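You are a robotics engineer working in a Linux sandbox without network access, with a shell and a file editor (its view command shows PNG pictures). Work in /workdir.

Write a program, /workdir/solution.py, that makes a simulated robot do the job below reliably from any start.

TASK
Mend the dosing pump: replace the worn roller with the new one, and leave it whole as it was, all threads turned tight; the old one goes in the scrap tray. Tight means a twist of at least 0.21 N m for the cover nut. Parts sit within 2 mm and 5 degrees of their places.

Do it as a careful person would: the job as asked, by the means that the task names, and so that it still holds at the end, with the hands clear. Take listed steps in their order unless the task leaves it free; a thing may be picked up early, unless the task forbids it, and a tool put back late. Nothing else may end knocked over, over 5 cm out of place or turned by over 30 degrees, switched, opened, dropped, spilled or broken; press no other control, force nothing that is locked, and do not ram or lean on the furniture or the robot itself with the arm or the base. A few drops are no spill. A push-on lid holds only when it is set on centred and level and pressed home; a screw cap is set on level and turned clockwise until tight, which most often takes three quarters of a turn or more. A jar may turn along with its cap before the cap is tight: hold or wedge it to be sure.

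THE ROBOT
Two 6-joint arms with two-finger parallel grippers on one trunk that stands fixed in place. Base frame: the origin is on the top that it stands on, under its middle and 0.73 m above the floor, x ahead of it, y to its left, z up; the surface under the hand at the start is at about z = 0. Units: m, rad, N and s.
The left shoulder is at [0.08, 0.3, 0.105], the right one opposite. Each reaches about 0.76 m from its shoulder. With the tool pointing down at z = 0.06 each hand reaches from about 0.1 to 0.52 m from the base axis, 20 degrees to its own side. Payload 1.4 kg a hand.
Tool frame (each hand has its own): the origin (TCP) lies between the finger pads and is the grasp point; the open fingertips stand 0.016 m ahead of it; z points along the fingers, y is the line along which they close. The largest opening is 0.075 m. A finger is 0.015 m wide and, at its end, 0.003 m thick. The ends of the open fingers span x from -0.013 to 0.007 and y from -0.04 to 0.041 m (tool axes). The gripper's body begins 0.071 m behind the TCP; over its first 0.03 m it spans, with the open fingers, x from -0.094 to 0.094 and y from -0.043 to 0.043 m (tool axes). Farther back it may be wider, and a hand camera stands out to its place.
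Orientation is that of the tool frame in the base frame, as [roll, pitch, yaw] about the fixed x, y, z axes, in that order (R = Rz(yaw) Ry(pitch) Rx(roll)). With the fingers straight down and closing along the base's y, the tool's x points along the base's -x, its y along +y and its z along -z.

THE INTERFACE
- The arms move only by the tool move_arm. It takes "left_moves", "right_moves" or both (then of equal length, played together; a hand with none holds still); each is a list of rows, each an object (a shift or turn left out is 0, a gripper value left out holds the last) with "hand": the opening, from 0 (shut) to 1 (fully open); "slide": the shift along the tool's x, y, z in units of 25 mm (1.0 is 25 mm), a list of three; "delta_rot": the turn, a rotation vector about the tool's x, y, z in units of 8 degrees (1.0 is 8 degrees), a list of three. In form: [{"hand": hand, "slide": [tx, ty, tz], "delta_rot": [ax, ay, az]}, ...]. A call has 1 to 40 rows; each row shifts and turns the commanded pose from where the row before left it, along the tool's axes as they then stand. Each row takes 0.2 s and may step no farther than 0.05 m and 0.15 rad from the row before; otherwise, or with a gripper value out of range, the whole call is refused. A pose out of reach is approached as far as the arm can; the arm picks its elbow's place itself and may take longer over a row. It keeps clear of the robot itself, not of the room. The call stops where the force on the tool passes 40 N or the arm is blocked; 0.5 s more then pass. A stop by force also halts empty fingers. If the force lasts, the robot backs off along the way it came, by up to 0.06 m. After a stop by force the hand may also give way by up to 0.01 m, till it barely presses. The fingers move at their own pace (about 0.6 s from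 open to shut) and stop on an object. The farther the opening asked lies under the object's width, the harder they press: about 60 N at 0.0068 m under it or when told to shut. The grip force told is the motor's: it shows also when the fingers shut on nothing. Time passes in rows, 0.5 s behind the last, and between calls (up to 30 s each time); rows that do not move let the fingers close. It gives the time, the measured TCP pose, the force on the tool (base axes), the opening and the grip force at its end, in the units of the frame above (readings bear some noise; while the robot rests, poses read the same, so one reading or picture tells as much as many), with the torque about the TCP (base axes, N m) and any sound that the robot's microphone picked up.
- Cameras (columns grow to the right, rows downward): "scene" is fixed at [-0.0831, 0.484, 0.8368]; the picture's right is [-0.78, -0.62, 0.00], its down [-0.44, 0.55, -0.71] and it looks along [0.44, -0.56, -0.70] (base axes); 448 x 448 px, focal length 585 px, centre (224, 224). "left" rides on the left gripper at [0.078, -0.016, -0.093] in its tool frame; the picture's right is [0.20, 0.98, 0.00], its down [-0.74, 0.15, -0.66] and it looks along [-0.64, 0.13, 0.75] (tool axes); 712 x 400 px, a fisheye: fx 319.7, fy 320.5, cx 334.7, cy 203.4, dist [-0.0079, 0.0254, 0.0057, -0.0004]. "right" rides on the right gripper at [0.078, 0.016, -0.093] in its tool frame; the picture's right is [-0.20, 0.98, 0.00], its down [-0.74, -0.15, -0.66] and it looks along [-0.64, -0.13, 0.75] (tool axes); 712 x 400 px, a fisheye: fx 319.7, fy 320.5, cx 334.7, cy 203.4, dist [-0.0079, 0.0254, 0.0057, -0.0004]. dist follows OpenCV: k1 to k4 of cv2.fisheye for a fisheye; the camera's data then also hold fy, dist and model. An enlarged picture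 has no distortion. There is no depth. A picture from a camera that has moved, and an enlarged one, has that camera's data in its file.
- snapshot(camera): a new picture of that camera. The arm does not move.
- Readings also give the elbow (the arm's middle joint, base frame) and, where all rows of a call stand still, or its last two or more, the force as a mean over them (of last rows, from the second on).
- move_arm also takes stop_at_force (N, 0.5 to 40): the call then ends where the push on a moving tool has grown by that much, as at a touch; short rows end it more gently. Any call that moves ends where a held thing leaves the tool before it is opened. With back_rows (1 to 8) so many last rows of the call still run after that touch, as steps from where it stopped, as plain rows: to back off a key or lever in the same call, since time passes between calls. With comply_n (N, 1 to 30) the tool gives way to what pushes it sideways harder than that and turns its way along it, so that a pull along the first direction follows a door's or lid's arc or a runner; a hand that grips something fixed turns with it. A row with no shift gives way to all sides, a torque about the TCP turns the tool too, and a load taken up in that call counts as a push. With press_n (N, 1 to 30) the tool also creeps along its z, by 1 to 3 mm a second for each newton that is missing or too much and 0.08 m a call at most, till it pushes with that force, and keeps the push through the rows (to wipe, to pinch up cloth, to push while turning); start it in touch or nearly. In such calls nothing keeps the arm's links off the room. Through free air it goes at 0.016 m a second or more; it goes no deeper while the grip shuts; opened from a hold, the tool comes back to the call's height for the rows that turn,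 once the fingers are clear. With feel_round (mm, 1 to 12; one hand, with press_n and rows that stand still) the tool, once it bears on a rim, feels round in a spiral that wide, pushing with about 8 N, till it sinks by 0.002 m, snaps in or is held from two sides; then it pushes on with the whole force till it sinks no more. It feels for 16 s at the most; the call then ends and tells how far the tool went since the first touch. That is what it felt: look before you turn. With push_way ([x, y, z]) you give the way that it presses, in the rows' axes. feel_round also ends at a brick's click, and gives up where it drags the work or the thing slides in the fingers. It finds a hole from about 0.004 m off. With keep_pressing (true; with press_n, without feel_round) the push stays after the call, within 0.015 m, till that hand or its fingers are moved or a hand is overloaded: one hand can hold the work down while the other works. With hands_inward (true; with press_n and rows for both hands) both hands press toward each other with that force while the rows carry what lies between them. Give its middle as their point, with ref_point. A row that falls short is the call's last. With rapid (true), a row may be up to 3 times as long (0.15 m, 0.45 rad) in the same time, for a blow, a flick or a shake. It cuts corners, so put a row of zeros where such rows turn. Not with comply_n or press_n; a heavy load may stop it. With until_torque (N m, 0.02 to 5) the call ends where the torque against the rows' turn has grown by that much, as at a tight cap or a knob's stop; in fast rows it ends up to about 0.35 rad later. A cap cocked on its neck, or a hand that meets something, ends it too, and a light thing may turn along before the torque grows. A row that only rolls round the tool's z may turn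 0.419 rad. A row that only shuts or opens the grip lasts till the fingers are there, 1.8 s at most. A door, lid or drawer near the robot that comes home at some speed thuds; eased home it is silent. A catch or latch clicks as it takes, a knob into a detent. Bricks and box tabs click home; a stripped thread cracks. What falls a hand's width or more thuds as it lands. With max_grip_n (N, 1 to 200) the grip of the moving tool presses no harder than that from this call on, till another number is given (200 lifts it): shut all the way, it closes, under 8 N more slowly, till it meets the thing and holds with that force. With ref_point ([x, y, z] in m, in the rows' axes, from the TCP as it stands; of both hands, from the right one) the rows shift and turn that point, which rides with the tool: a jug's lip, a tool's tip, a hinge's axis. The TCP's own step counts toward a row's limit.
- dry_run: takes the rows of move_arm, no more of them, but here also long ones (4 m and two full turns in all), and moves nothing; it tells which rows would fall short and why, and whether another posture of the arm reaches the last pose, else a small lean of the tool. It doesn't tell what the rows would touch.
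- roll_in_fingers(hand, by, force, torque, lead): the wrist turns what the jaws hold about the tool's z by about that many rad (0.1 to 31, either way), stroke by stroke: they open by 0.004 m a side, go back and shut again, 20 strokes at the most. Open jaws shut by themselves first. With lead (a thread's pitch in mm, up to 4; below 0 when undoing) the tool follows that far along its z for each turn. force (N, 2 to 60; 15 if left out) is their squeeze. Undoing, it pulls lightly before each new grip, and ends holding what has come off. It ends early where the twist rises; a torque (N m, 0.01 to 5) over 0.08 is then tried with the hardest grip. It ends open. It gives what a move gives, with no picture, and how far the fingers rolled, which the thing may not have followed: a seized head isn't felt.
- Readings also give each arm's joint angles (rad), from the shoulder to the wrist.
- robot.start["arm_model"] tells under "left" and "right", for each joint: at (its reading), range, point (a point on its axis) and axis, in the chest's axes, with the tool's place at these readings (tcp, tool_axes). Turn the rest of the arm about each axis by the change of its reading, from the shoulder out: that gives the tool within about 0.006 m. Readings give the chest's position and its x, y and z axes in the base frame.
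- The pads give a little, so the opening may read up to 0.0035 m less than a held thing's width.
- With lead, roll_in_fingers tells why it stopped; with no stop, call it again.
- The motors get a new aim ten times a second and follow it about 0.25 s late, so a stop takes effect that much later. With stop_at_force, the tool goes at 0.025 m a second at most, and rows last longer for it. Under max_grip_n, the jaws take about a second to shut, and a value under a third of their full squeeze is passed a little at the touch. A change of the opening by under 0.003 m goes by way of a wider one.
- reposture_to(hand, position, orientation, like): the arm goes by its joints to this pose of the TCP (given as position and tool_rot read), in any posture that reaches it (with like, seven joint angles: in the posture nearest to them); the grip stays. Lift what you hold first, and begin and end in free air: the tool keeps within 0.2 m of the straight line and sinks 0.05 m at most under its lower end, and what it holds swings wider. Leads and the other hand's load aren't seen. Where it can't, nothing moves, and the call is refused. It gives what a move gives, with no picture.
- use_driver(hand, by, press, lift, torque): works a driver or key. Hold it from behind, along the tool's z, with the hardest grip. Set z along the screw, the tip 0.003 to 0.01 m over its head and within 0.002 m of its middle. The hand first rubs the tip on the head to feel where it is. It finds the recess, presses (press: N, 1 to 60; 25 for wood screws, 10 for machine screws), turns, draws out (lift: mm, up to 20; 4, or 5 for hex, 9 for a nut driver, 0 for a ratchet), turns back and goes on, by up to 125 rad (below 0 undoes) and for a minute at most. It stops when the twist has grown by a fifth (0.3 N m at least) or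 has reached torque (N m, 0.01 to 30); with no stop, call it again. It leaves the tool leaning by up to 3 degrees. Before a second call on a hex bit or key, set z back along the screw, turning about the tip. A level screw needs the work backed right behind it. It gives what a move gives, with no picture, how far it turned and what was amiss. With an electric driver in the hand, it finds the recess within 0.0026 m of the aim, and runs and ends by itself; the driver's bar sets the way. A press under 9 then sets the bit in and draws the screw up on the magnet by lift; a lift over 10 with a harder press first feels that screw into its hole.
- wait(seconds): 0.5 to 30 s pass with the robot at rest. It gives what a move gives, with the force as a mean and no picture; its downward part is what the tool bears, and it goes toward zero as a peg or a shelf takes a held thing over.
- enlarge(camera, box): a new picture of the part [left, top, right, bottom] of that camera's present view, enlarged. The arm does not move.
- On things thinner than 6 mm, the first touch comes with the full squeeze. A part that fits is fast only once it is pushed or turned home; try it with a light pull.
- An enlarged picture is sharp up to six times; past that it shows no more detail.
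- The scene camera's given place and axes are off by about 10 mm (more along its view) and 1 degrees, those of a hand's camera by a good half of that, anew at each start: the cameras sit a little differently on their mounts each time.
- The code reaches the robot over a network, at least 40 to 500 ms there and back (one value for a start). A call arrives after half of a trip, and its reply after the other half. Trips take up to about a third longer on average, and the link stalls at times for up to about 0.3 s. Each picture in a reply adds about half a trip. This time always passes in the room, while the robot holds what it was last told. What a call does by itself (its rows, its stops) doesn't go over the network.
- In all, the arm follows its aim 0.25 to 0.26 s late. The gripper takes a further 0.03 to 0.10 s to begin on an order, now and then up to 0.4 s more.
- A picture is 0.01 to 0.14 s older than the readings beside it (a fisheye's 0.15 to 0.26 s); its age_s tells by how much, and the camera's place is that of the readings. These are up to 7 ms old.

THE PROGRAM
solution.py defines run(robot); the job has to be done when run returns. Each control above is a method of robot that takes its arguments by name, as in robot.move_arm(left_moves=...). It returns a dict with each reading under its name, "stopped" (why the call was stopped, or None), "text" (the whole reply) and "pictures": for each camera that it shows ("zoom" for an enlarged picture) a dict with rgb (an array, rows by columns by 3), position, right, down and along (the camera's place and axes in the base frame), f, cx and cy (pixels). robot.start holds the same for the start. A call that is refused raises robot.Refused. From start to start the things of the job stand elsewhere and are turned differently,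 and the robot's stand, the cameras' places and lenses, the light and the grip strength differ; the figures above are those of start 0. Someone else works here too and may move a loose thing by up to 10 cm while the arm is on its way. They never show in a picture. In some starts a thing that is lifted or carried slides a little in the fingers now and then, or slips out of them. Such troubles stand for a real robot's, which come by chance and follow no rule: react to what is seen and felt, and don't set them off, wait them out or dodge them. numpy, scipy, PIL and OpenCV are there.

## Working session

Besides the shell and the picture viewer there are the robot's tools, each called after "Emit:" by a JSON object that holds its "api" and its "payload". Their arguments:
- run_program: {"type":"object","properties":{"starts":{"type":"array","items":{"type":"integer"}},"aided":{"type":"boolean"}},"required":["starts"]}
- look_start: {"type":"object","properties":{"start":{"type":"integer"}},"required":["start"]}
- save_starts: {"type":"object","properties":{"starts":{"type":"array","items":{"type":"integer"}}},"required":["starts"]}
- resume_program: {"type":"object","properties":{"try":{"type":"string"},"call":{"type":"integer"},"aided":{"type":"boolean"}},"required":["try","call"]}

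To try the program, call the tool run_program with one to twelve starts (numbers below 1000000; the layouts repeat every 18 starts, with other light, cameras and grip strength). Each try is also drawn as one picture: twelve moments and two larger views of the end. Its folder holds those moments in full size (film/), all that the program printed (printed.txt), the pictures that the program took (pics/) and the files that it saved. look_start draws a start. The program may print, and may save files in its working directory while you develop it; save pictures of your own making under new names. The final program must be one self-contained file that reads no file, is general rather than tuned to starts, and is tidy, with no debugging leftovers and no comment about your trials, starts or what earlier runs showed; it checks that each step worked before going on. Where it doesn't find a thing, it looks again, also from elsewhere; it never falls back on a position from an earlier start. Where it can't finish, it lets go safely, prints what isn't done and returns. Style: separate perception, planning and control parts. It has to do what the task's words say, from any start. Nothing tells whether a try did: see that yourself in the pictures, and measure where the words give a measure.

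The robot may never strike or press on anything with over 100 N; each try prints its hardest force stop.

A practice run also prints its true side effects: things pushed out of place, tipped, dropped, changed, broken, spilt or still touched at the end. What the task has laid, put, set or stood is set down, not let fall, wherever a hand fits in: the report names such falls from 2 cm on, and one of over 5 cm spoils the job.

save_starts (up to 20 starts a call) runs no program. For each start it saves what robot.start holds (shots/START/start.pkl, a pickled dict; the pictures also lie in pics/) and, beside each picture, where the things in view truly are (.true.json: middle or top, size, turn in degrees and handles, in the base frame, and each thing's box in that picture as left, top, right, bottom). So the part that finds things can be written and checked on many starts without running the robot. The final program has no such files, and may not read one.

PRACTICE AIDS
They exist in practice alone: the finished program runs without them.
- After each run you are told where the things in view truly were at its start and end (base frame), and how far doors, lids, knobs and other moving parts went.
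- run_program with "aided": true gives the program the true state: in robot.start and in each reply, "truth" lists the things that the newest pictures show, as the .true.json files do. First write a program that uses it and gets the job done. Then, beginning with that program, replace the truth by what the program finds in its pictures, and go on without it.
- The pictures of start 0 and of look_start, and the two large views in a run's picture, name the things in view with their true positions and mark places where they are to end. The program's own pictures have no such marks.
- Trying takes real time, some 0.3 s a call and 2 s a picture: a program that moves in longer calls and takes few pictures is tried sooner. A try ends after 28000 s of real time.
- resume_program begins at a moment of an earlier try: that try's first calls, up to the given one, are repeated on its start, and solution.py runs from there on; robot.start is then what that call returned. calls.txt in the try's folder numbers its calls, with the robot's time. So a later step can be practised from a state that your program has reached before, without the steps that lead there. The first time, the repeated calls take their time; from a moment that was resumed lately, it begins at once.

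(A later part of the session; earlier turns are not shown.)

View /workdir/dev/a.png

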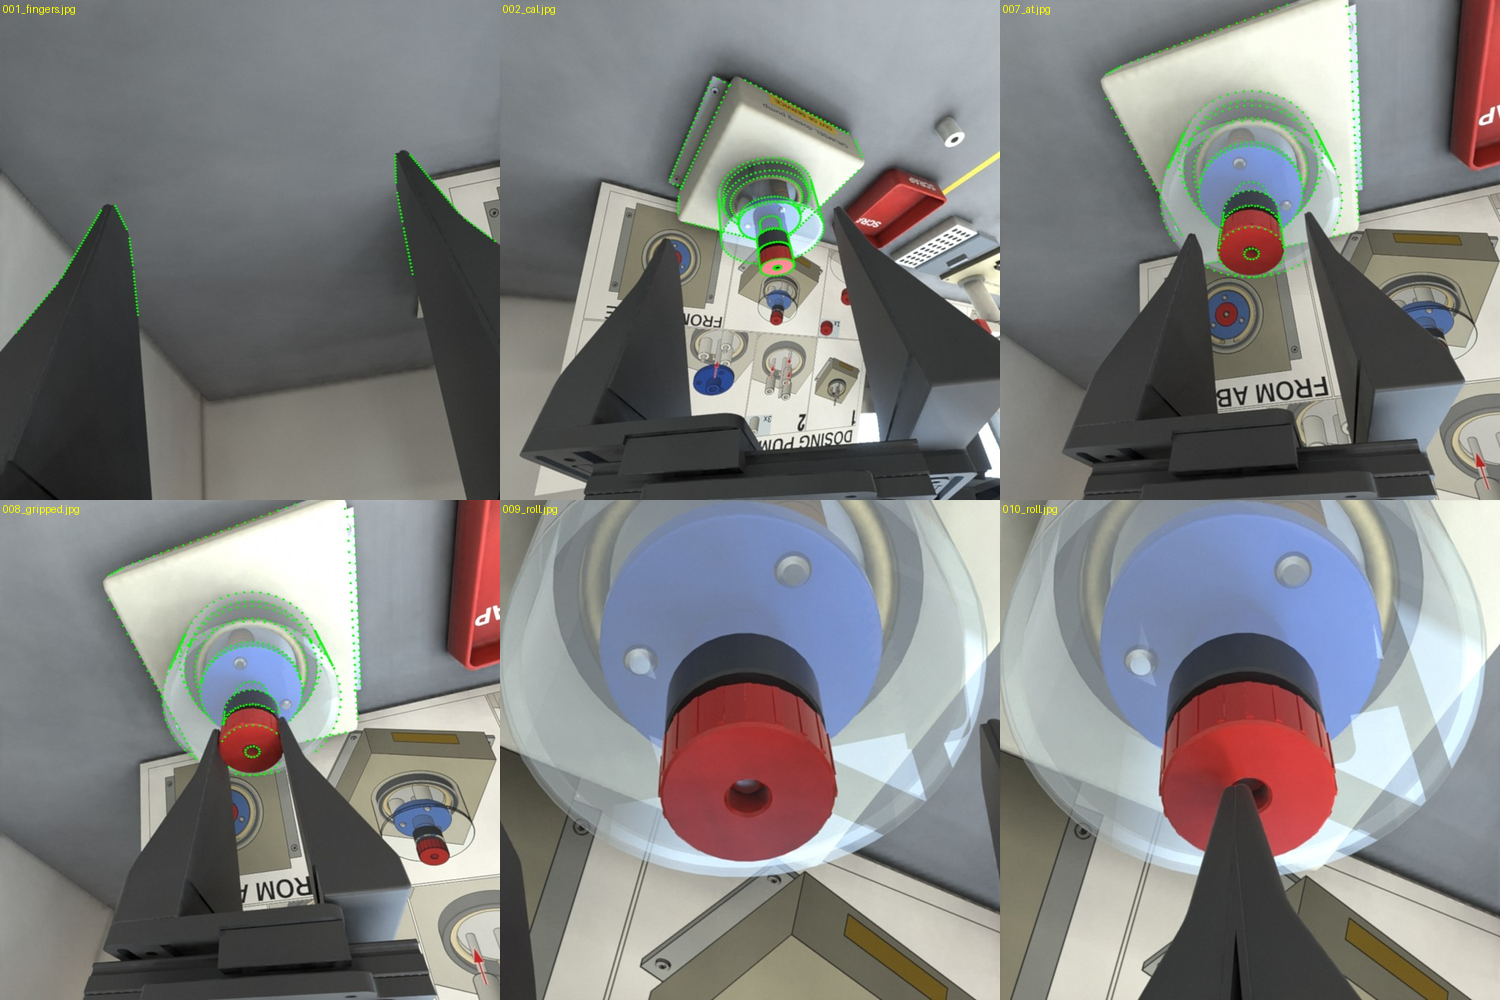

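```bash
cd /workdir; ls; ls dev dev/src runs; wc -l dev/src/*.py
```

```text
dev
pics
runs
shots
solution.py
start0
dev:
004_start4.png
004_start9.png
a.png
ba1.pkl
ba1.py
ba2.pkl
ba2.py
build.py
devtools.py
edge0.py
exp1.py
fing.py
fing2.py
fing3.py
fr.py
kerr.py
kerr2.py
kin.py
lib0.py
mont.py
ov.py
ov0.png
ov1.png
src

dev/src:
10_geom.py
20_chain.py
30_shapes.py
35_models.py
40_vision.py
45_calib.py
70_arm.py

runs:
002_start9
003_start9
004_start4
004_start9
005_start9
006_start9
007_start9
   55 dev/src/10_geom.py
   45 dev/src/20_chain.py
  142 dev/src/30_shapes.py
   41 dev/src/35_models.py
  182 dev/src/40_vision.py
  107 dev/src/45_calib.py
  124 dev/src/70_arm.py
  696 total
```

```bash
cd /workdir; cat dev/src/10_geom.py dev/src/20_chain.py dev/src/30_shapes.py dev/src/35_models.py
```

```text
import cv2
import numpy as np
from scipy import ndimage
from scipy.optimize import least_squares
from scipy.spatial import ConvexHull
from scipy.spatial.transform import Rotation

# ======================================================================================
# Geometry
# ======================================================================================

X, Y, Z = np.eye(3)


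def unit(v):
    v = np.asarray(v, float)
    return v / np.maximum(np.linalg.norm(v, axis=-1, keepdims=True), 1e-12)


def rot(vector):
    return Rotation.from_rotvec(vector).as_matrix()


def rotvec(matrix):
    return Rotation.from_matrix(matrix[:3, :3]).as_rotvec()


def frame(position=(0, 0, 0), axes=None):
    pose = np.eye(4)
    pose[:3, 3] = position
    if axes is not None:
        pose[:3, :3] = axes
    return pose


def inv(pose):
    return frame(-pose[:3, :3].T @ pose[:3, 3], pose[:3, :3].T)


def apply(pose, points):
    return np.asarray(points) @ pose[:3, :3].T + pose[:3, 3]


def nudged(pose, step):
    """The pose shifted and turned about its own origin, along the axes of its parent frame."""
    return frame(pose[:3, 3] + step[:3], rot(step[3:]) @ pose[:3, :3])


def difference(pose, other):
    """The step that nudges `other` into `pose`."""
    return np.r_[pose[:3, 3] - other[:3, 3], rotvec(pose[:3, :3] @ other[:3, :3].T)]


def wrap(angle, period=2 * np.pi):
    return (angle + period / 2) % period - period / 2


class Chain:
    """Kinematics of one arm, from the model that the robot gives at the start."""

    USED = [0, 1, 3, 4, 5, 6]

    def __init__(self, start, side):
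        model = start["arm_model"][side]
        chest = frame(start["chest position"], np.array(start["chest axes"]).T)
        self.home = np.array(model["at"])[self.USED]
        self.low, self.high = np.array(model["range"])[self.USED].T
        self.points = apply(chest, np.array(model["point"])[self.USED])
        self.axes = unit(np.array(model["axis"])[self.USED] @ chest[:3, :3].T)
        self.tip = chest @ frame(model["tcp"], Rotation.from_matrix(np.array(model["tool_axes"]).T).as_matrix())

    def links(self, q):
        """A point on each joint's axis, the axes, and the tool's pose."""
        turns = rot(self.axes * (q - self.home)[:, None])
        pose, points, axes = np.eye(4), [], []
        for turn, point, axis in zip(turns, self.points, self.axes):
            points.append(apply(pose, point))
            axes.append(pose[:3, :3] @ axis)
            pose = pose @ frame(point - turn @ point, turn)
        return np.array(points), np.array(axes), pose @ self.tip

    def tool(self, q):
        return self.links(q)[2]

    def jacobian(self, q):
        points, axes, tool = self.links(q)
        return np.vstack([np.cross(axes, tool[:3, 3] - points).T, axes.T]), tool

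    def solve(self, pose, seed, margin=0.0):
        """Joint angles near `seed` that give the pose, or None."""
        q = np.array(seed, float)
        for _ in range(30):
            jacobian, tool = self.jacobian(q)
            error = difference(pose, tool)
            if np.abs(error).max() < 1e-5:
                inside = (q > self.low + margin).all() and (q < self.high - margin).all()
                return q if inside else None
            step = np.linalg.solve(jacobian.T @ jacobian + 1e-6 * np.eye(6), jacobian.T @ error)
            q = np.clip(q + step * min(1.0, 0.5 / np.abs(step).max()), self.low - 0.2, self.high + 0.2)
        return None


class Drum:
    """An upright cylinder or tube. A clear one shows its outline but hides nothing."""

    def __init__(self, radius, bottom, top, bore=0.0, at=(0.0, 0.0), clear=False, drawn=True):
        self.radius, self.bottom, self.top, self.bore = radius, bottom, top, bore
        self.at, self.clear, self.drawn = np.array(at, float), clear, drawn

    def rim(self, radius, height):
        angles = np.linspace(0, 2 * np.pi, int(np.clip(radius * 2400, 14, 64)), endpoint=False)
        outward = np.c_[np.cos(angles), np.sin(angles), 0 * angles]
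        return outward * radius + np.r_[self.at, height], np.cross(Z, outward)

    def edges(self, eye):
        if not self.drawn:
            return []
        found = [self.rim(self.radius, self.top), self.rim(self.radius, self.bottom)]
        if self.bore:
            found.append(self.rim(self.bore, self.top if eye[2] > self.bottom else self.bottom))
        away = eye[:2] - self.at
        if np.hypot(*away) > 1.2 * self.radius:
            for side in (1, -1):
                angle = np.arctan2(away[1], away[0]) + side * np.arccos(self.radius / np.hypot(*away))
                foot = self.at + self.radius * np.array([np.cos(angle), np.sin(angle)])
                found.append(segment(np.r_[foot, self.bottom], np.r_[foot, self.top], 0.002))
        return found

    def hides(self, points, eye, slack=0.0003):
        if self.clear:
            return np.zeros(len(points), bool)
        ray, flat = eye - points, points[:, :2] - self.at
        square, half = (ray[:, :2] ** 2).sum(1) + 1e-12, (flat * ray[:, :2]).sum(1)

        def chord(radius):
            root = np.sqrt(np.maximum(half ** 2 - square * ((flat ** 2).sum(1) - radius ** 2), 0))
            return (-half - root) / square, (-half + root) / square

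        rise = np.where(np.abs(ray[:, 2]) < 1e-9, 1e-9, ray[:, 2])
        levels = (np.array([[self.bottom + slack], [self.top - slack]]) - points[:, 2]) / rise
        enter, leave = chord(self.radius - slack)
        enter = np.maximum(np.maximum(enter, levels.min(0)), 0)
        leave = np.minimum(np.minimum(leave, levels.max(0)), 1)
        hit = leave > enter
        if self.bore:
            first, last = chord(self.bore + slack)
            hit &= (first > enter) | (last < leave)
        return hit

    def distance(self, points):
        radial = np.hypot(*(points[:, :2] - self.at).T)
        sideways = np.maximum(radial - self.radius, self.bore - radial) if self.bore else radial - self.radius
        return outside(np.c_[sideways, np.maximum(self.bottom - points[:, 2], points[:, 2] - self.top)])


class Block:
    """A box along the axes, with rounded edges. Of a sharp one only the top's edges are drawn."""

    def __init__(self, low, high, rounding=0.0, drawn=True):
        self.low, self.high, self.rounding, self.drawn = np.array(low, float), np.array(high, float), rounding, drawn

    def edges(self, eye):
        if not self.drawn:
            return []
        ends, found = np.array([self.low + self.rounding, self.high - self.rounding]), []
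        for along in range(3):
            across = [(along + 1) % 3, (along + 2) % 3]
            for corner in ((0, 0), (0, 1), (1, 0), (1, 1)):
                line, signs = ends.copy(), 2 * np.array(corner) - 1
                line[:, across] = ends[corner, across]
                if self.rounding:
                    away = (eye[across] - line[0, across]) * signs
                    spread = np.arccos(min(1.0, self.rounding / np.hypot(*away)))
                    angle = min(wrap(np.arctan2(away[1], away[0]) + np.array([spread, -spread]) - np.pi / 4), key=abs)
                    if abs(angle) > np.pi / 4:
                        continue
                    line[:, across] += self.rounding * signs * [np.cos(angle + np.pi / 4), np.sin(angle + np.pi / 4)]
                elif line[:, 2].min() < self.high[2]:
                    continue
                found.append(segment(*line, 0.005))
        return found

    def hides(self, points, eye):
        slack = 0.0003 + 0.3 * self.rounding
        ray = np.where(np.abs(eye - points) < 1e-9, 1e-9, eye - points)
        one, other = (self.low + slack - points) / ray, (self.high - slack - points) / ray
        return np.minimum(np.maximum(one, other).min(1), 1) > np.maximum(np.minimum(one, other).max(1), 0)

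    def distance(self, points):
        return outside(np.maximum(self.low - points, points - self.high) + self.rounding) - self.rounding


class Hull:
    """A convex body that hides what is behind it, with a margin, and some lines that show on it."""

    def __init__(self, corners, lines=(), margin=0.0012):
        self.planes, self.lines, self.margin = ConvexHull(corners).equations, lines, margin

    def edges(self, eye):
        return [segment(a, b, 0.001) for a, b in self.lines]

    def hides(self, points, eye):
        height = points @ self.planes[:, :3].T + self.planes[:, 3] - self.margin
        rate = (eye - points) @ self.planes[:, :3].T
        cut = -height / np.where(np.abs(rate) < 1e-12, 1e-12, rate)
        enter, leave = np.where(rate < 0, cut, 0).max(1), np.where(rate >= 0, cut, 1).min(1)
        return np.minimum(leave, 1) > np.maximum(enter, 0)


def segment(a, b, spacing):
    """Sample points and tangents along a straight edge."""
    a, b = np.asarray(a, float), np.asarray(b, float)
    count = max(2, int(np.linalg.norm(b - a) / spacing))
    return np.linspace(a, b, count + 2)[1:-1], np.tile(unit(b - a), (count, 1))


def outside(excess):
    """Signed distance from a box-like region, given the excess over its bounds along each axis."""
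    return np.linalg.norm(np.maximum(excess, 0), axis=1) + np.minimum(excess.max(1), 0)


class Body:
    """Solids that share a pose."""

    def __init__(self, solids, pose=None):
        self.solids, self.pose = list(solids), np.eye(4) if pose is None else pose

    def moved(self, pose):
        return Body(self.solids, pose)

    def edges(self, eye):
        found = [edge for solid in self.solids for edge in solid.edges(apply(inv(self.pose), eye))]
        points, tangents = (np.vstack(column) for column in zip(*found))
        return apply(self.pose, points), tangents @ self.pose[:3, :3].T

    def hides(self, points, eye):
        back = inv(self.pose)
        return np.any([solid.hides(apply(back, points), apply(back, eye)) for solid in self.solids], axis=0)

    def distance(self, points):
        local = apply(inv(self.pose), points)
        return np.min([solid.distance(local) for solid in self.solids], axis=0)


# ======================================================================================
# Models of the things (m). A part's origin is the middle of its underside.
# ======================================================================================

HOUSING = [Block((-0.07, -0.065, 0.003), (0.07, 0.065, 0.045), 0.005), Block((-0.06, -0.078, 0), (0.06, 0.078, 0.003))]
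TRACK = Drum(0.04, 0.045, 0.055, bore=0.034)
SHAFT = [Drum(0.004, 0.045, 0.109), Drum(0.003, 0.109, 0.120)]


class Kind:
    """A kind of part: its solids, the height of its seat in the pump, and where and how wide it is gripped."""

    def __init__(self, name, solids, seat, grip, width):
        self.name, self.solids, self.seat, self.grip, self.width = name, solids, seat, grip, width
        self.radius, self.height = max(s.radius for s in solids), max(s.top for s in solids)


NUT = Kind("cover nut", [Drum(0.014, 0, 0.016, bore=0.0031)], 0.109, 0.0185, 0.028)
COVER = Kind("cover", [Drum(0.0445, 0, 0.05, clear=True), Drum(0.0137, 0.0505, 0.064)], 0.045, 0.069, 0.0275)
DISC = Kind("rotor disc", [Drum(0.028, 0, 0.005), Drum(0.009, 0.005, 0.018)], 0.073, 0.024, 0.018)
ROLLER = Kind("new roller", [Drum(0.008, 0, 0.024, bore=0.003)], 0.049, 0.027, 0.016)


def finger_solids(gap):
    """The two fingers in the tool's frame, with the edges that the hand's camera sees of them when open."""
    near, solids = 6.65, []
    for side in (1, -1):
        def at(*points):
            return np.array(points) * [0.001, 0.001 * side, 0.001] + [0, side * gap / 2, 0]

        def section(far, thickness, z):
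            return [(x, y, z) for x in (near, far) for y in (0, thickness)]

        back = at((near, 3.0, 13.5), (near, 7.6, -12.2), (near, 13.8, -27))
        face = at((near, 0, 14.9), (-3.7, 0, 14.9), (-4.7, 0, 14.5), (-11.3, 0, 7.5), (-20.25, 0, -3.3))
        lines = [back[:2], back[1:], face[:2], face[2:4], face[3:]]
        solids.append(Hull(at(*section(-3.7, 2.8, 15.7), *section(-28, 7.6, -12.2)), lines))
        solids.append(Hull(at(*section(-28, 7.6, -12.2), *section(-55, 24, -50), *section(-70, 26, -71))))
    return solids + [Block((-0.094, -0.07, -0.11), (0.014, 0.07, -0.058), drawn=False)]
```

```bash
cd /workdir; cat dev/src/40_vision.py dev/src/45_calib.py
```

```text
# ======================================================================================
# Perception
# ======================================================================================


class View:
    """An undistorted picture and the camera's pose; `cover` lists the bodies that may block its sight."""

    BINS = 8

    def __init__(self, picture, pose, cover=()):
        self.rgb = np.asarray(picture["rgb"])[..., :3]
        self.focal = float(picture["f"])
        self.centre = np.array([picture["cx"], picture["cy"]], float) - 0.5
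        self.size = np.array(self.rgb.shape[1::-1])
        self.pose, self.cover = pose, list(cover)
        self.smooth = cv2.GaussianBlur(self.rgb.astype(np.float32), (0, 0), 1.0)
        self._gaps = None

    @property
    def eye(self):
        return self.pose[:3, 3]

    def depth(self, points):
        return (np.asarray(points) - self.eye) @ self.pose[:3, 2]

    def project(self, points):
        local = apply(inv(self.pose), points)
        return self.centre + self.focal * local[..., :2] / np.maximum(local[..., 2:], 1e-3)

    def ray(self, pixel):
        return self.pose[:3, :3] @ unit(np.r_[(pixel - self.centre) / self.focal, 1.0])

    def on_level(self, pixel, height):
        """Where a pixel's ray meets a level plane, or None."""
        ray = self.ray(pixel)
        reach = (height - self.eye[2]) / min(ray[2], -1e-6)
        return self.eye + ray * reach if 0 < reach < 3 else None

    def shows(self, points, bodies=()):
        pixels = self.project(points)
        seen = (self.depth(points) > 0.02) & (pixels > 3).all(1) & (pixels < self.size - 4).all(1)
        for body in [*self.cover, *bodies]:
            seen &= ~body.hides(points, self.eye)
        return seen

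    def sample(self, pixels):
        pixels = np.asarray(pixels, np.float32)
        grid = pixels.reshape(len(pixels), -1, 2)
        colours = cv2.remap(self.smooth, grid[..., 0], grid[..., 1], cv2.INTER_LINEAR, borderMode=cv2.BORDER_REPLICATE)
        return colours.reshape(pixels.shape[:-1] + (3,))

    def flow(self, points, pivot):
        """How the points' pixels move as their body is nudged about `pivot` (points by 2 by 6)."""
        local = apply(inv(self.pose), points)
        by_shift = (self.pose[:3, :2].T - (local[:, :2] / local[:, 2:])[:, :, None] * self.pose[:3, 2])
        by_shift = by_shift * self.focal / local[:, 2, None, None]
        return np.concatenate([by_shift, np.cross((points - pivot)[:, None], by_shift)], axis=2)

    def edge_gaps(self):
        """For each direction, every pixel's distance to the nearest edge with that normal."""
        if self._gaps is None:
            dx, dy = (cv2.Sobel(self.smooth, cv2.CV_32F, *order, scale=4) for order in ((1, 0), (0, 1)))
            strongest = (dx ** 2 + dy ** 2).argmax(2)[..., None]
            dx, dy = (np.take_along_axis(d, strongest, 2)[..., 0] for d in (dx, dy))
            edges = cv2.Canny(dx.astype(np.int16), dy.astype(np.int16), 60, 110, L2gradient=True) > 0
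            normal = np.arctan2(dy, dx)
            self._gaps = np.array([
                cv2.distanceTransform(
                    (~(edges & (np.abs(wrap(normal - k * np.pi / self.BINS, np.pi)) < 0.33))).astype(np.uint8),
                    cv2.DIST_L2, 3)
                for k in range(self.BINS)])
        return self._gaps

    def edge_offsets(self, pixels, normals, reach):
        """Along each normal, the offset of the likeliest edge within reach, and its contrast."""
        steps = np.arange(-reach - 1, reach + 1.01, 0.5)
        line, along = pixels[:, None] + normals[:, None] * steps[:, None], normals[:, None, ::-1] * [1, -1]
        profile = sum(self.sample(line + k * along) for k in (-2, 0, 2)) / 3
        slope = np.linalg.norm(profile[:, 2:] - profile[:, :-2], axis=2)
        before, here, after = slope[:, :-2], slope[:, 1:-1], slope[:, 2:]
        merit = np.sqrt(np.minimum(here, 30)) * np.exp(-(steps[2:-2] / reach) ** 2) * ((here > before) & (here >= after))
        best = np.arange(len(pixels)), merit.argmax(1)
        fraction = (before - after)[best] / np.minimum((before - 2 * here + after)[best], -1e-6)
        return steps[2:-2][best[1]] + 0.25 * np.clip(fraction, -1, 1), here[best] * (merit[best] > 0)


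class Fit:
    """A body's pose as a picture shows it; `information` is what the picture alone tells about it."""

    def __init__(self, pose, information, score, count):
        self.pose, self.information, self.score, self.count = pose, information, score, count


def outline(view, body, others, solid=True):
    """The body's edge points that the view shows, with their pixels and image normals."""
    points, tangents = body.edges(view.eye)
    seen = view.shows(points, [*others, body] if solid else others)
    points, tangents = points[seen], tangents[seen]
    pixels = view.project(points)
    return points, pixels, unit(view.project(points + 1e-4 * tangents) - pixels)[:, ::-1] * [1, -1]


def coarse_steps(view, points, pixels, normals, flow, spread, count):
    """Searches the whole spread of a pose for the nudges that lay the outline on edges."""
    rng = np.random.default_rng(0)
    pick = rng.permutation(len(points))[:160]
    pixels, flow, gaps = pixels[pick], flow[pick], view.edge_gaps()
    bins = np.round(np.arctan2(normals[pick, 1], normals[pick, 0]) / np.pi * view.BINS).astype(int) % view.BINS
    root = np.linalg.cholesky(spread + 1e-14 * np.eye(6))
    motion = (flow @ root).reshape(-1, 6)
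    strengths, ways = np.linalg.eigh(motion.T @ motion / len(pixels))
    strengths = np.sqrt(np.maximum(strengths, 1e-9))
    blur, draws = max(2.0, strengths.max() / 4), rng.normal(size=(2500, 6)) * 1.2
    draws[0] = 0
    while True:
        at = np.round(pixels + (draws @ motion.T).reshape(len(draws), -1, 2)).astype(int)
        at = np.clip(at, 0, view.size - 1)
        gap = gaps[bins, at[..., 1], at[..., 0]]
        merit = (1 / (1 + (gap / blur) ** 2) + 1 / (1 + (gap / 2) ** 2)).mean(1) - 0.004 * (draws ** 2).sum(1)
        draws = draws[np.argsort(-merit)[:60]]
        if blur < 1.2:
            break
        blur *= 0.7
        jitter = (rng.normal(size=(1500, 6)) * np.minimum(0.6, blur * 1.2 / strengths)) @ ways.T
        draws = np.vstack([draws, np.repeat(draws, 25, 0) + jitter])
    chosen = []
    for draw in draws:
        if all(np.linalg.norm(motion @ (draw - other)) > 2.5 * np.sqrt(len(pixels)) for other in chosen):
            chosen.append(draw)
    return [root @ draw for draw in chosen[:count]]


def refine(view, body, prior, spread, others, solid):
    """Pulls the outline onto the nearest edges, against the prior."""
    stiffness = np.linalg.inv(spread + 1e-14 * np.eye(6))
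    for reach in (6, 5, 4, 3, 3, 2.5):
        points, pixels, normals = outline(view, body, others, solid)
        if len(points) < 12:
            return None
        offsets, contrast = view.edge_offsets(pixels, normals, reach)
        rows = np.einsum("ni,nij->nj", normals, view.flow(points, body.pose[:3, 3]))
        blur = 0.5 + 0.00008 * view.focal / view.depth(points)
        trust = np.minimum(contrast / 8, 1) ** 2 / blur ** 2 / max(1.0, len(points) / 40)
        step, drift = np.zeros(6), difference(body.pose, prior)
        for _ in range(4):
            weights = trust / (1 + ((offsets - rows @ step) / (blur * reach / 2.5)) ** 2)
            information = rows.T @ (rows * weights[:, None])
            step = np.linalg.solve(information + stiffness, rows.T @ (weights * offsets) - stiffness @ drift)
        body = body.moved(nudged(body.pose, step))
    matched = (np.abs(offsets - rows @ step) < 1.5 * blur) & (contrast > 2.5)
    return Fit(body.pose, information, matched.mean(), int(matched.sum()))


def align(view, body, spread, others=(), solid=True):
    """Fits a body to the picture, starting from its pose, whose error has the covariance `spread`."""
    points, pixels, normals = outline(view, body, others, solid)
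    if len(points) < 12:
        return None
    steps = [np.zeros(6), *coarse_steps(view, points, pixels, normals, view.flow(points, body.pose[:3, 3]), spread, 3)]
    fits = [refine(view, body.moved(nudged(body.pose, step)), body.pose, spread, others, solid) for step in steps]

    def merit(fit):
        drift = difference(fit.pose, body.pose)
        return fit.score - 0.003 * drift @ np.linalg.solve(spread + 1e-14 * np.eye(6), drift)

    return max(filter(None, fits), key=merit, default=None)


def spread_of(shift, turn, axes=np.eye(3)):
    """A pose's covariance from its standard deviations along (m) and about (degrees) the given axes."""
    both = np.kron(np.eye(2), axes)
    return both @ np.diag(np.r_[np.ones(3) * shift, np.radians(np.ones(3) * turn)] ** 2) @ both.T


def carry_over(origin, point):
    """Turns a nudge about `origin` into the same motion as a nudge about `point`."""
    matrix = np.eye(6)
    matrix[:3, 3:] = np.cross(np.eye(3), point - origin).T
    return matrix


def camera_pose(picture):
    axes = np.c_[picture["right"], picture["down"], picture["along"]]
    return frame(picture["position"], Rotation.from_matrix(axes).as_matrix())


class Calibration:
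    """A Kalman filter for where the hand and its camera truly are, given the joints' readings.

    It learns from pictures of the pump, which stands level and fixes the frame, and of the fingers.
    """

    OFFSET, SAG, PLAY, MOUNT, BASE, LOCAL = (
        slice(0, 6), slice(6, 9), slice(9, 10), slice(10, 16), slice(16, 22), slice(22, 28))
    LOCAL_SIGMA = 0.002

    def __init__(self, chain, mount):
        self.chain, self.given_mount, self.last_way = chain, mount, 0.0
        self.state = np.zeros(28)
        self.state[self.SAG], self.state[self.PLAY] = (0.01, 0.05, 0.0), -0.002
        self.spread = np.diag(np.r_[[0.02] * 3, [0.03] * 3, 0.02, 0.04, 0.04, 0.0015, [0.004] * 3, [0.009] * 3,
                                    0.002, 0.002, 0.002, 1e-4, 1e-4, 1e-4, [self.LOCAL_SIGMA] * 6] ** 2)

    @property
    def mount(self):
        return nudged(self.given_mount, self.state[self.MOUNT])

    @property
    def base(self):
        return nudged(np.eye(4), self.state[self.BASE])

    def joint_terms(self, q):
        """The matrix that turns the state into the joints' errors at this posture."""
        points, axes, tool = self.chain.links(q)
        terms = np.zeros((6, len(self.state)))
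        terms[:, self.OFFSET] = terms[:, self.LOCAL] = np.eye(6)
        levers = np.cross(apply(tool, [0, 0, -0.11]) - points[1:4], -Z)
        terms[1:4, self.SAG] = np.diag((levers * axes[1:4]).sum(1) - [0.25, 0.22, 0.0])
        terms[0, self.PLAY] = self.last_way
        return terms

    def tool(self, q):
        return self.base @ self.chain.tool(q + self.joint_terms(q) @ self.state)

    def camera(self, q):
        return self.tool(q) @ self.mount

    def joints_for(self, tool, seed, margin=0.0):
        """The readings at which the hand truly has this pose, or None."""
        true = self.chain.solve(inv(self.base) @ tool, seed, -0.15)
        if true is None:
            return None
        q = true - self.joint_terms(true - self.state[self.OFFSET]) @ self.state
        return q if (q > self.chain.low + margin).all() and (q < self.chain.high - margin).all() else None

    def sensitivity(self, q, point):
        """How the camera moves, as a nudge about `point`, for each change of the state."""
        terms = self.joint_terms(q)
        jacobian, tool = self.chain.jacobian(q + terms @ self.state)
        tool = self.base @ tool
        matrix = carry_over(tool[:3, 3], point) @ np.kron(np.eye(2), self.base[:3, :3]) @ jacobian @ terms
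        matrix[:, self.MOUNT] = carry_over((tool @ self.mount)[:3, 3], point) @ np.kron(np.eye(2), tool[:3, :3])
        matrix[:, self.BASE] = carry_over(self.base[:3, 3], point)
        return matrix

    def view_spread(self, q, point):
        matrix = self.sensitivity(q, point)
        return matrix @ self.spread @ matrix.T

    def moved(self, before, after):
        """The errors that belong to one posture fade as the arm leaves it."""
        change = after - before
        self.last_way = float(np.clip(self.last_way + change[0] / 0.003, -1, 1))
        keep = np.exp(-0.1 * np.abs(change).any() - np.linalg.norm(change) / 0.3)
        fade = np.ones(len(self.state))
        fade[self.LOCAL] = keep
        self.state, self.spread = self.state * fade, self.spread * np.outer(fade, fade)
        self.spread[self.LOCAL, self.LOCAL] += np.eye(6) * (1 - keep ** 2) * self.LOCAL_SIGMA ** 2

    def update(self, measure):
        """`measure` gives, at the present state, the error, its sensitivity and its information."""
        prior, stiffness = self.state.copy(), np.linalg.inv(self.spread)
        for _ in range(4):
            error, matrix, information = measure()
            total = stiffness + matrix.T @ information @ matrix
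            self.state = self.state + np.linalg.solve(
                total, matrix.T @ information @ error + stiffness @ (prior - self.state))
        self.spread = np.linalg.inv(total)
        self.spread = (self.spread + self.spread.T) / 2

    def learn_fixed(self, q, view, fit, true_pose):
        """Takes in that a body known to be at `true_pose` was seen at the fitted pose."""
        seen = inv(view.pose) @ fit.pose
        self.update(lambda: (difference(true_pose, self.camera(q) @ seen),
                             self.sensitivity(q, true_pose[:3, 3]), fit.information))

    def learn_fingers(self, view, fit):
        """Takes in where the fingers, which mark the tool's frame, were seen."""
        seen, axes = inv(view.pose) @ fit.pose, np.kron(np.eye(2), fit.pose[:3, :3])

        def measure():
            matrix = np.zeros((6, len(self.state)))
            matrix[:, self.MOUNT] = carry_over(self.mount[:3, 3], np.zeros(3))
            return difference(np.eye(4), self.mount @ seen), matrix, axes.T @ fit.information @ axes

        self.update(measure)
```

```bash
cd /workdir; cat dev/src/70_arm.py dev/devtools.py dev/exp1.py dev/build.py
```

```text
# ======================================================================================
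# Control
# ======================================================================================


class Arm:
    """Moves one arm by true poses of its tool, allowing for the joints' friction, and takes its pictures."""

    FRICTION_LAG = np.array([0.004, 0.009, 0.011, 0.009, 0.006, 0.007])
    FULL_OPENING = 0.075

    def __init__(self, robot, side):
        self.robot, self.side = robot, side
        self.chain = Chain(robot.start, side)
        self.lens = robot.start["pictures"][side]
        self.q, self.opening, self.calibration = self.chain.home, self.FULL_OPENING, None
        self.read(robot.start)
        self.calibration = Calibration(self.chain, inv(self.reading) @ camera_pose(self.lens))
        self.forget_command()

    def read(self, reply):
        side, before = self.side, self.q
        self.reply, self.stopped = reply, reply.get("stopped")
        self.reading = frame(reply[side + "_position"], Rotation.from_euler("xyz", reply[side + "_tool_rot"]).as_matrix())
        joints = np.array(reply[side + "_joint angles"])[Chain.USED]
        solved = self.chain.solve(self.reading, joints, -0.15)
        self.q = joints if solved is None else (joints + solved) / 2
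        self.gap, self.squeeze = reply[side + "_finger_gap"], reply[side + "_grasp_force"]
        self.force = np.array(reply.get(side + "_mean force", reply[side + "_wrist_force"]))
        self.torque = np.array(reply[side + "_wrist_torque"])
        if self.calibration:
            self.calibration.moved(before, self.q)

    def forget_command(self):
        """After a stop or a control that moves by itself, the command lies about where the arm is."""
        self.command, self.aim = self.reading, self.q.copy()
        self.way, self.trim = np.zeros(6), np.zeros(6)

    @property
    def tool(self):
        return self.calibration.tool(self.q)

    @property
    def fingers(self):
        return Body(finger_solids(self.gap), self.tool)

    def send(self, aims, **options):
        """Plays one row for each set of joint angles."""
        rows = []
        for aim in aims:
            goal = self.chain.tool(aim)
            step = difference(goal, self.command)
            pieces = int(max(np.linalg.norm(step[:3]) / 0.045, np.linalg.norm(step[3:]) / 0.14)) + 1
            for _ in range(pieces):
                axes = self.command[:3, :3].T
                rows.append({"hand": self.opening / self.FULL_OPENING,
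                             "slide": (axes @ step[:3] / pieces / 0.025).tolist(),
                             "delta_rot": (axes @ step[3:] / pieces / np.radians(8)).tolist()})
                self.command = nudged(self.command, step / pieces)
            self.aim = aim
        for first in range(0, len(rows), 40):
            self.read(self.robot.move_arm(**{self.side + "_moves": rows[first:first + 40]}, **options))
            if self.stopped:
                self.forget_command()
                return False
        if np.linalg.norm(difference(self.command, self.reading) * [1, 1, 1, 0.3, 0.3, 0.3]) > 0.04:
            self.forget_command()
        return True

    def joint_path(self, poses, stride, turn=0.1):
        """Joint angles along straight lines through the poses, or None where they leave the arm's reach."""
        path, q, last = [], self.q, self.tool
        for pose in poses:
            step = difference(pose, last)
            count = int(max(np.linalg.norm(step[:3]) / stride, np.linalg.norm(step[3:]) / turn)) + 1
            for k in range(1, count + 1):
                q = self.calibration.joints_for(nudged(last, step * k / count), q, 0.005)
                if q is None:
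                    return None
                path.append(q)
            last = pose
        return path

    def follow(self, poses, stride=0.02, free=True, **options):
        """Goes through the poses; tells whether it got to the end unstopped."""
        path = self.joint_path(poses, stride)
        if path is None:
            return False
        aims, before = [], self.q
        for q in path:
            self.way = np.clip(self.way + (q - before) / 0.002, -1, 1)
            aims.append(np.clip(q + self.trim + self.way * self.FRICTION_LAG, self.chain.low + 0.002, self.chain.high - 0.002))
            before = q
        done = self.send(aims + aims[-1:], **options)
        if done and free:
            self.trim = self.trim + 0.4 * np.clip(path[-1] - self.q, -0.03, 0.03)
        return done

    def settle(self, pose, point=(0, 0, 0), within=0.0007, tries=6):
        """Works the tool onto a pose nearby, till the given point of it is there; returns what is left."""
        for attempt in range(tries + 1):
            miss = apply(pose, point) - apply(self.tool, point)
            if attempt == tries or np.linalg.norm(miss * [1, 1, 0.5]) < within or not self.follow([pose]):
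                return miss

    def set_opening(self, opening, **options):
        self.opening = float(np.clip(opening, 0, self.FULL_OPENING))
        return self.send([self.aim] * 2, **options)

    def look(self, point=None, radius=0.1):
        """An enlarged picture round a point, or of the middle of the camera's view."""
        camera = self.calibration.camera(self.q)
        rows, columns = np.shape(self.lens["rgb"])[:2]
        middle, half = np.array([self.lens["cx"], rows / 2]), rows / 2
        if point is not None:
            local = apply(inv(camera), point)
            off_axis = np.arctan2(np.hypot(*local[:2]), local[2])
            middle = [self.lens["cx"], self.lens["cy"]] + self.lens["f"] * off_axis * unit(local[:2])
            half = np.clip(self.lens["f"] * np.arctan2(radius, np.linalg.norm(local)), 55, rows / 2)
        middle = np.clip(middle, half, np.array([columns, rows]) - half)
        box = [int(round(v)) for v in (*(middle - half), *(middle + half))]
        return View(self.robot.enlarge(camera=self.side, box=box)["pictures"]["zoom"], camera, [self.fingers])


# ---------------------------------------------------------------- development only
import pickle, sys, os
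np.set_printoptions(precision=4, suppress=True, linewidth=200)
class Recorder:
    def __init__(s, robot):
        s.robot, s.start, s.Refused, s.calls = robot, robot.start, robot.Refused, []
        s.file = open('calls.pkl', 'wb'); s.keep('start', {}, robot.start)
    def keep(s, name, kw, r):
        r = dict(r)
        r['pictures'] = {c: {**p, 'rgb': cv2.imencode('.png', np.asarray(p['rgb']))[1]} for c, p in r.get('pictures', {}).items()}
        pickle.dump((name, kw, r), s.file); s.file.flush()
    def __getattr__(s, name):
        def call(**kw):
            r = getattr(s.robot, name)(**kw); s.keep(name, kw, r); s.calls.append(name); s.last = r; return r
        return call
LOG = None
def log(*a):
    global LOG
    if LOG is None: LOG = open('log.txt', 'w')
    print(*a, file=LOG, flush=True)
def mm(v): return (np.asarray(v) * 1e3).round(1)
def dg(v): return np.degrees(v).round(1)
COUNT = [0]
def overlay(view, bodies, tag, others=(), solid=True):
    im = np.ascontiguousarray(view.rgb).copy()
    for b, col in zip(bodies, [(0, 255, 0), (255, 0, 255), (0, 255, 255), (255, 255, 0)] * 3):
        for p in outline(view, b, others, solid)[1]: cv2.circle(im, (int(p[0] * 16), int(p[1] * 16)), 16, col, -1, cv2.LINE_AA, 4)
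    COUNT[0] += 1; os.makedirs('ov', exist_ok=True)
    cv2.imwrite(f'ov/{COUNT[0]:03d}_{tag}.jpg', im[..., ::-1], [cv2.IMWRITE_JPEG_QUALITY, 88])
def truth(r, name): return [t for t in r.get('truth', []) if t['name'] == name]
def hand_axes(heading, pitch):
    return rot(Z * heading) @ rot(-Y * pitch) @ np.diag([-1.0, 1, -1])
def grasp(p, kind, heading, pitch):
    return frame(np.array(p) + Z * kind.grip, hand_axes(np.radians(heading), np.radians(pitch)))
def up(T, h): return nudged(T, np.r_[0, 0, h, 0, 0, 0])
def st(a, tag, goal=None):
    d = difference(a.tool, goal) if goal is not None else np.zeros(6)
    log(tag, 'n', len(a.robot.calls), 'tcp', mm(a.tool[:3, 3]), 'err', mm(d[:3]), dg(d[3:]), 'F', a.force, 'T', a.torque, 'gap', a.gap, a.squeeze, a.stopped or '', [l for l in a.reply['text'].split('\n') if not l.startswith(('left_', 'right_', 't:', 'chest', 'right joints'))])
def run(robot):
    robot = Recorder(robot); a = Arm(robot, 'right'); cal = a.calibration
    c = np.array(truth(robot.start, 'cover nut')[0]['centre']); c[2] = 0; P = frame(c)
    az = np.degrees(np.arctan2(c[1] + 0.3, c[0] - 0.06))
    inside = [DISC, COVER, NUT]
    def pump():
        s = HOUSING + [TRACK]
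        for k in inside: s += [Drum(d.radius, d.bottom + k.seat, d.top + k.seat, d.bore, clear=d.clear) for d in k.solids]
        return Body(s, P)
    def see(tag, others=()):
        v = a.look(); f = align(v, pump(), cal.view_spread(a.q, c), others); d = difference(f.pose, P)
        log(' see', tag, round(f.score, 2), f.count, mm(d[:3]), dg(d[3:])); overlay(v, [pump().moved(f.pose)], tag, others)
        if f.score > 0.45: cal.learn_fixed(a.q, v, f, P)
    def go(*T, **kw):
        ok = a.follow(T, **kw); st(a, 'go %s' % ok, T[-1])
    go(frame([0.27, -0.29, 0.14], hand_axes(0, 0.25)))
    v = a.look(apply(a.tool, [0, 0, -0.005]), 0.055); v.cover = []
    S = np.kron(np.eye(2), a.tool[:3, :3]); K = S @ carry_over(cal.mount[:3, 3], np.zeros(3))
    f = align(v, a.fingers, K @ cal.spread[cal.MOUNT, cal.MOUNT] @ K.T, solid=False); overlay(v, [a.fingers.moved(f.pose)], 'fingers', solid=False)
    cal.learn_fingers(v, f); log('fingers', f.score, mm(cal.state[10:13]), dg(cal.state[13:16]))
    go(frame([0.25, -0.25, 0.2], hand_axes(0.3, 0.35)))
    for h, p, back, z in ((az, 20, .1, .18), (az - 55, 20, .08, .17), (az + 35, 18, .08, .17), (az, 10, .05, .155)):
        R = hand_axes(np.radians(h), np.radians(p)); go(frame(c + [0, 0, z] - back * rot(Z * np.radians(h)) @ X, R)); see('cal')
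    log(dg(cal.state[:6]), cal.state[6:10], mm(cal.state[10:13]), dg(cal.state[13:16]), mm(cal.state[16:19]))
    for h in range(-70, 151, 20):
        log(h, [z for z in (.127, .135, .14, .145, .15, .16) if cal.joints_for(frame(c + [0, 0, z], hand_axes(np.radians(h), 0)), a.q, .01) is not None])
    h = az - 45
    G = grasp(c + Z * NUT.seat, NUT, h, 0); a.opening = 0.05
    go(up(grasp(c + Z * NUT.seat, NUT, h, 10), .03), up(G, 0.012)); see('pre')
    go(G, stride=.005); log(mm(a.settle(G))); see('at'); log(mm(a.settle(G))); st(a, 'settled', G)
    a.set_opening(0); st(a, 'grip', G); see('gripped')
    for i in range(3):
        a.read(robot.roll_in_fingers(hand='right', by=-20, lead=-1.0, force=20)); a.forget_command(); st(a, 'roll', G)
        overlay(a.look(c + Z * .115, .04), [], 'roll')
        if a.gap < .029: break
import sys,glob
parts=sorted(glob.glob('/workdir/dev/src/*.py'))
extra=sys.argv[1:]
src=''.join(open(p).read() for p in parts)
for e in extra: src+='\n'+open(e).read()
open('/workdir/solution.py','w').write(src)
compile(src,'s','exec')
```

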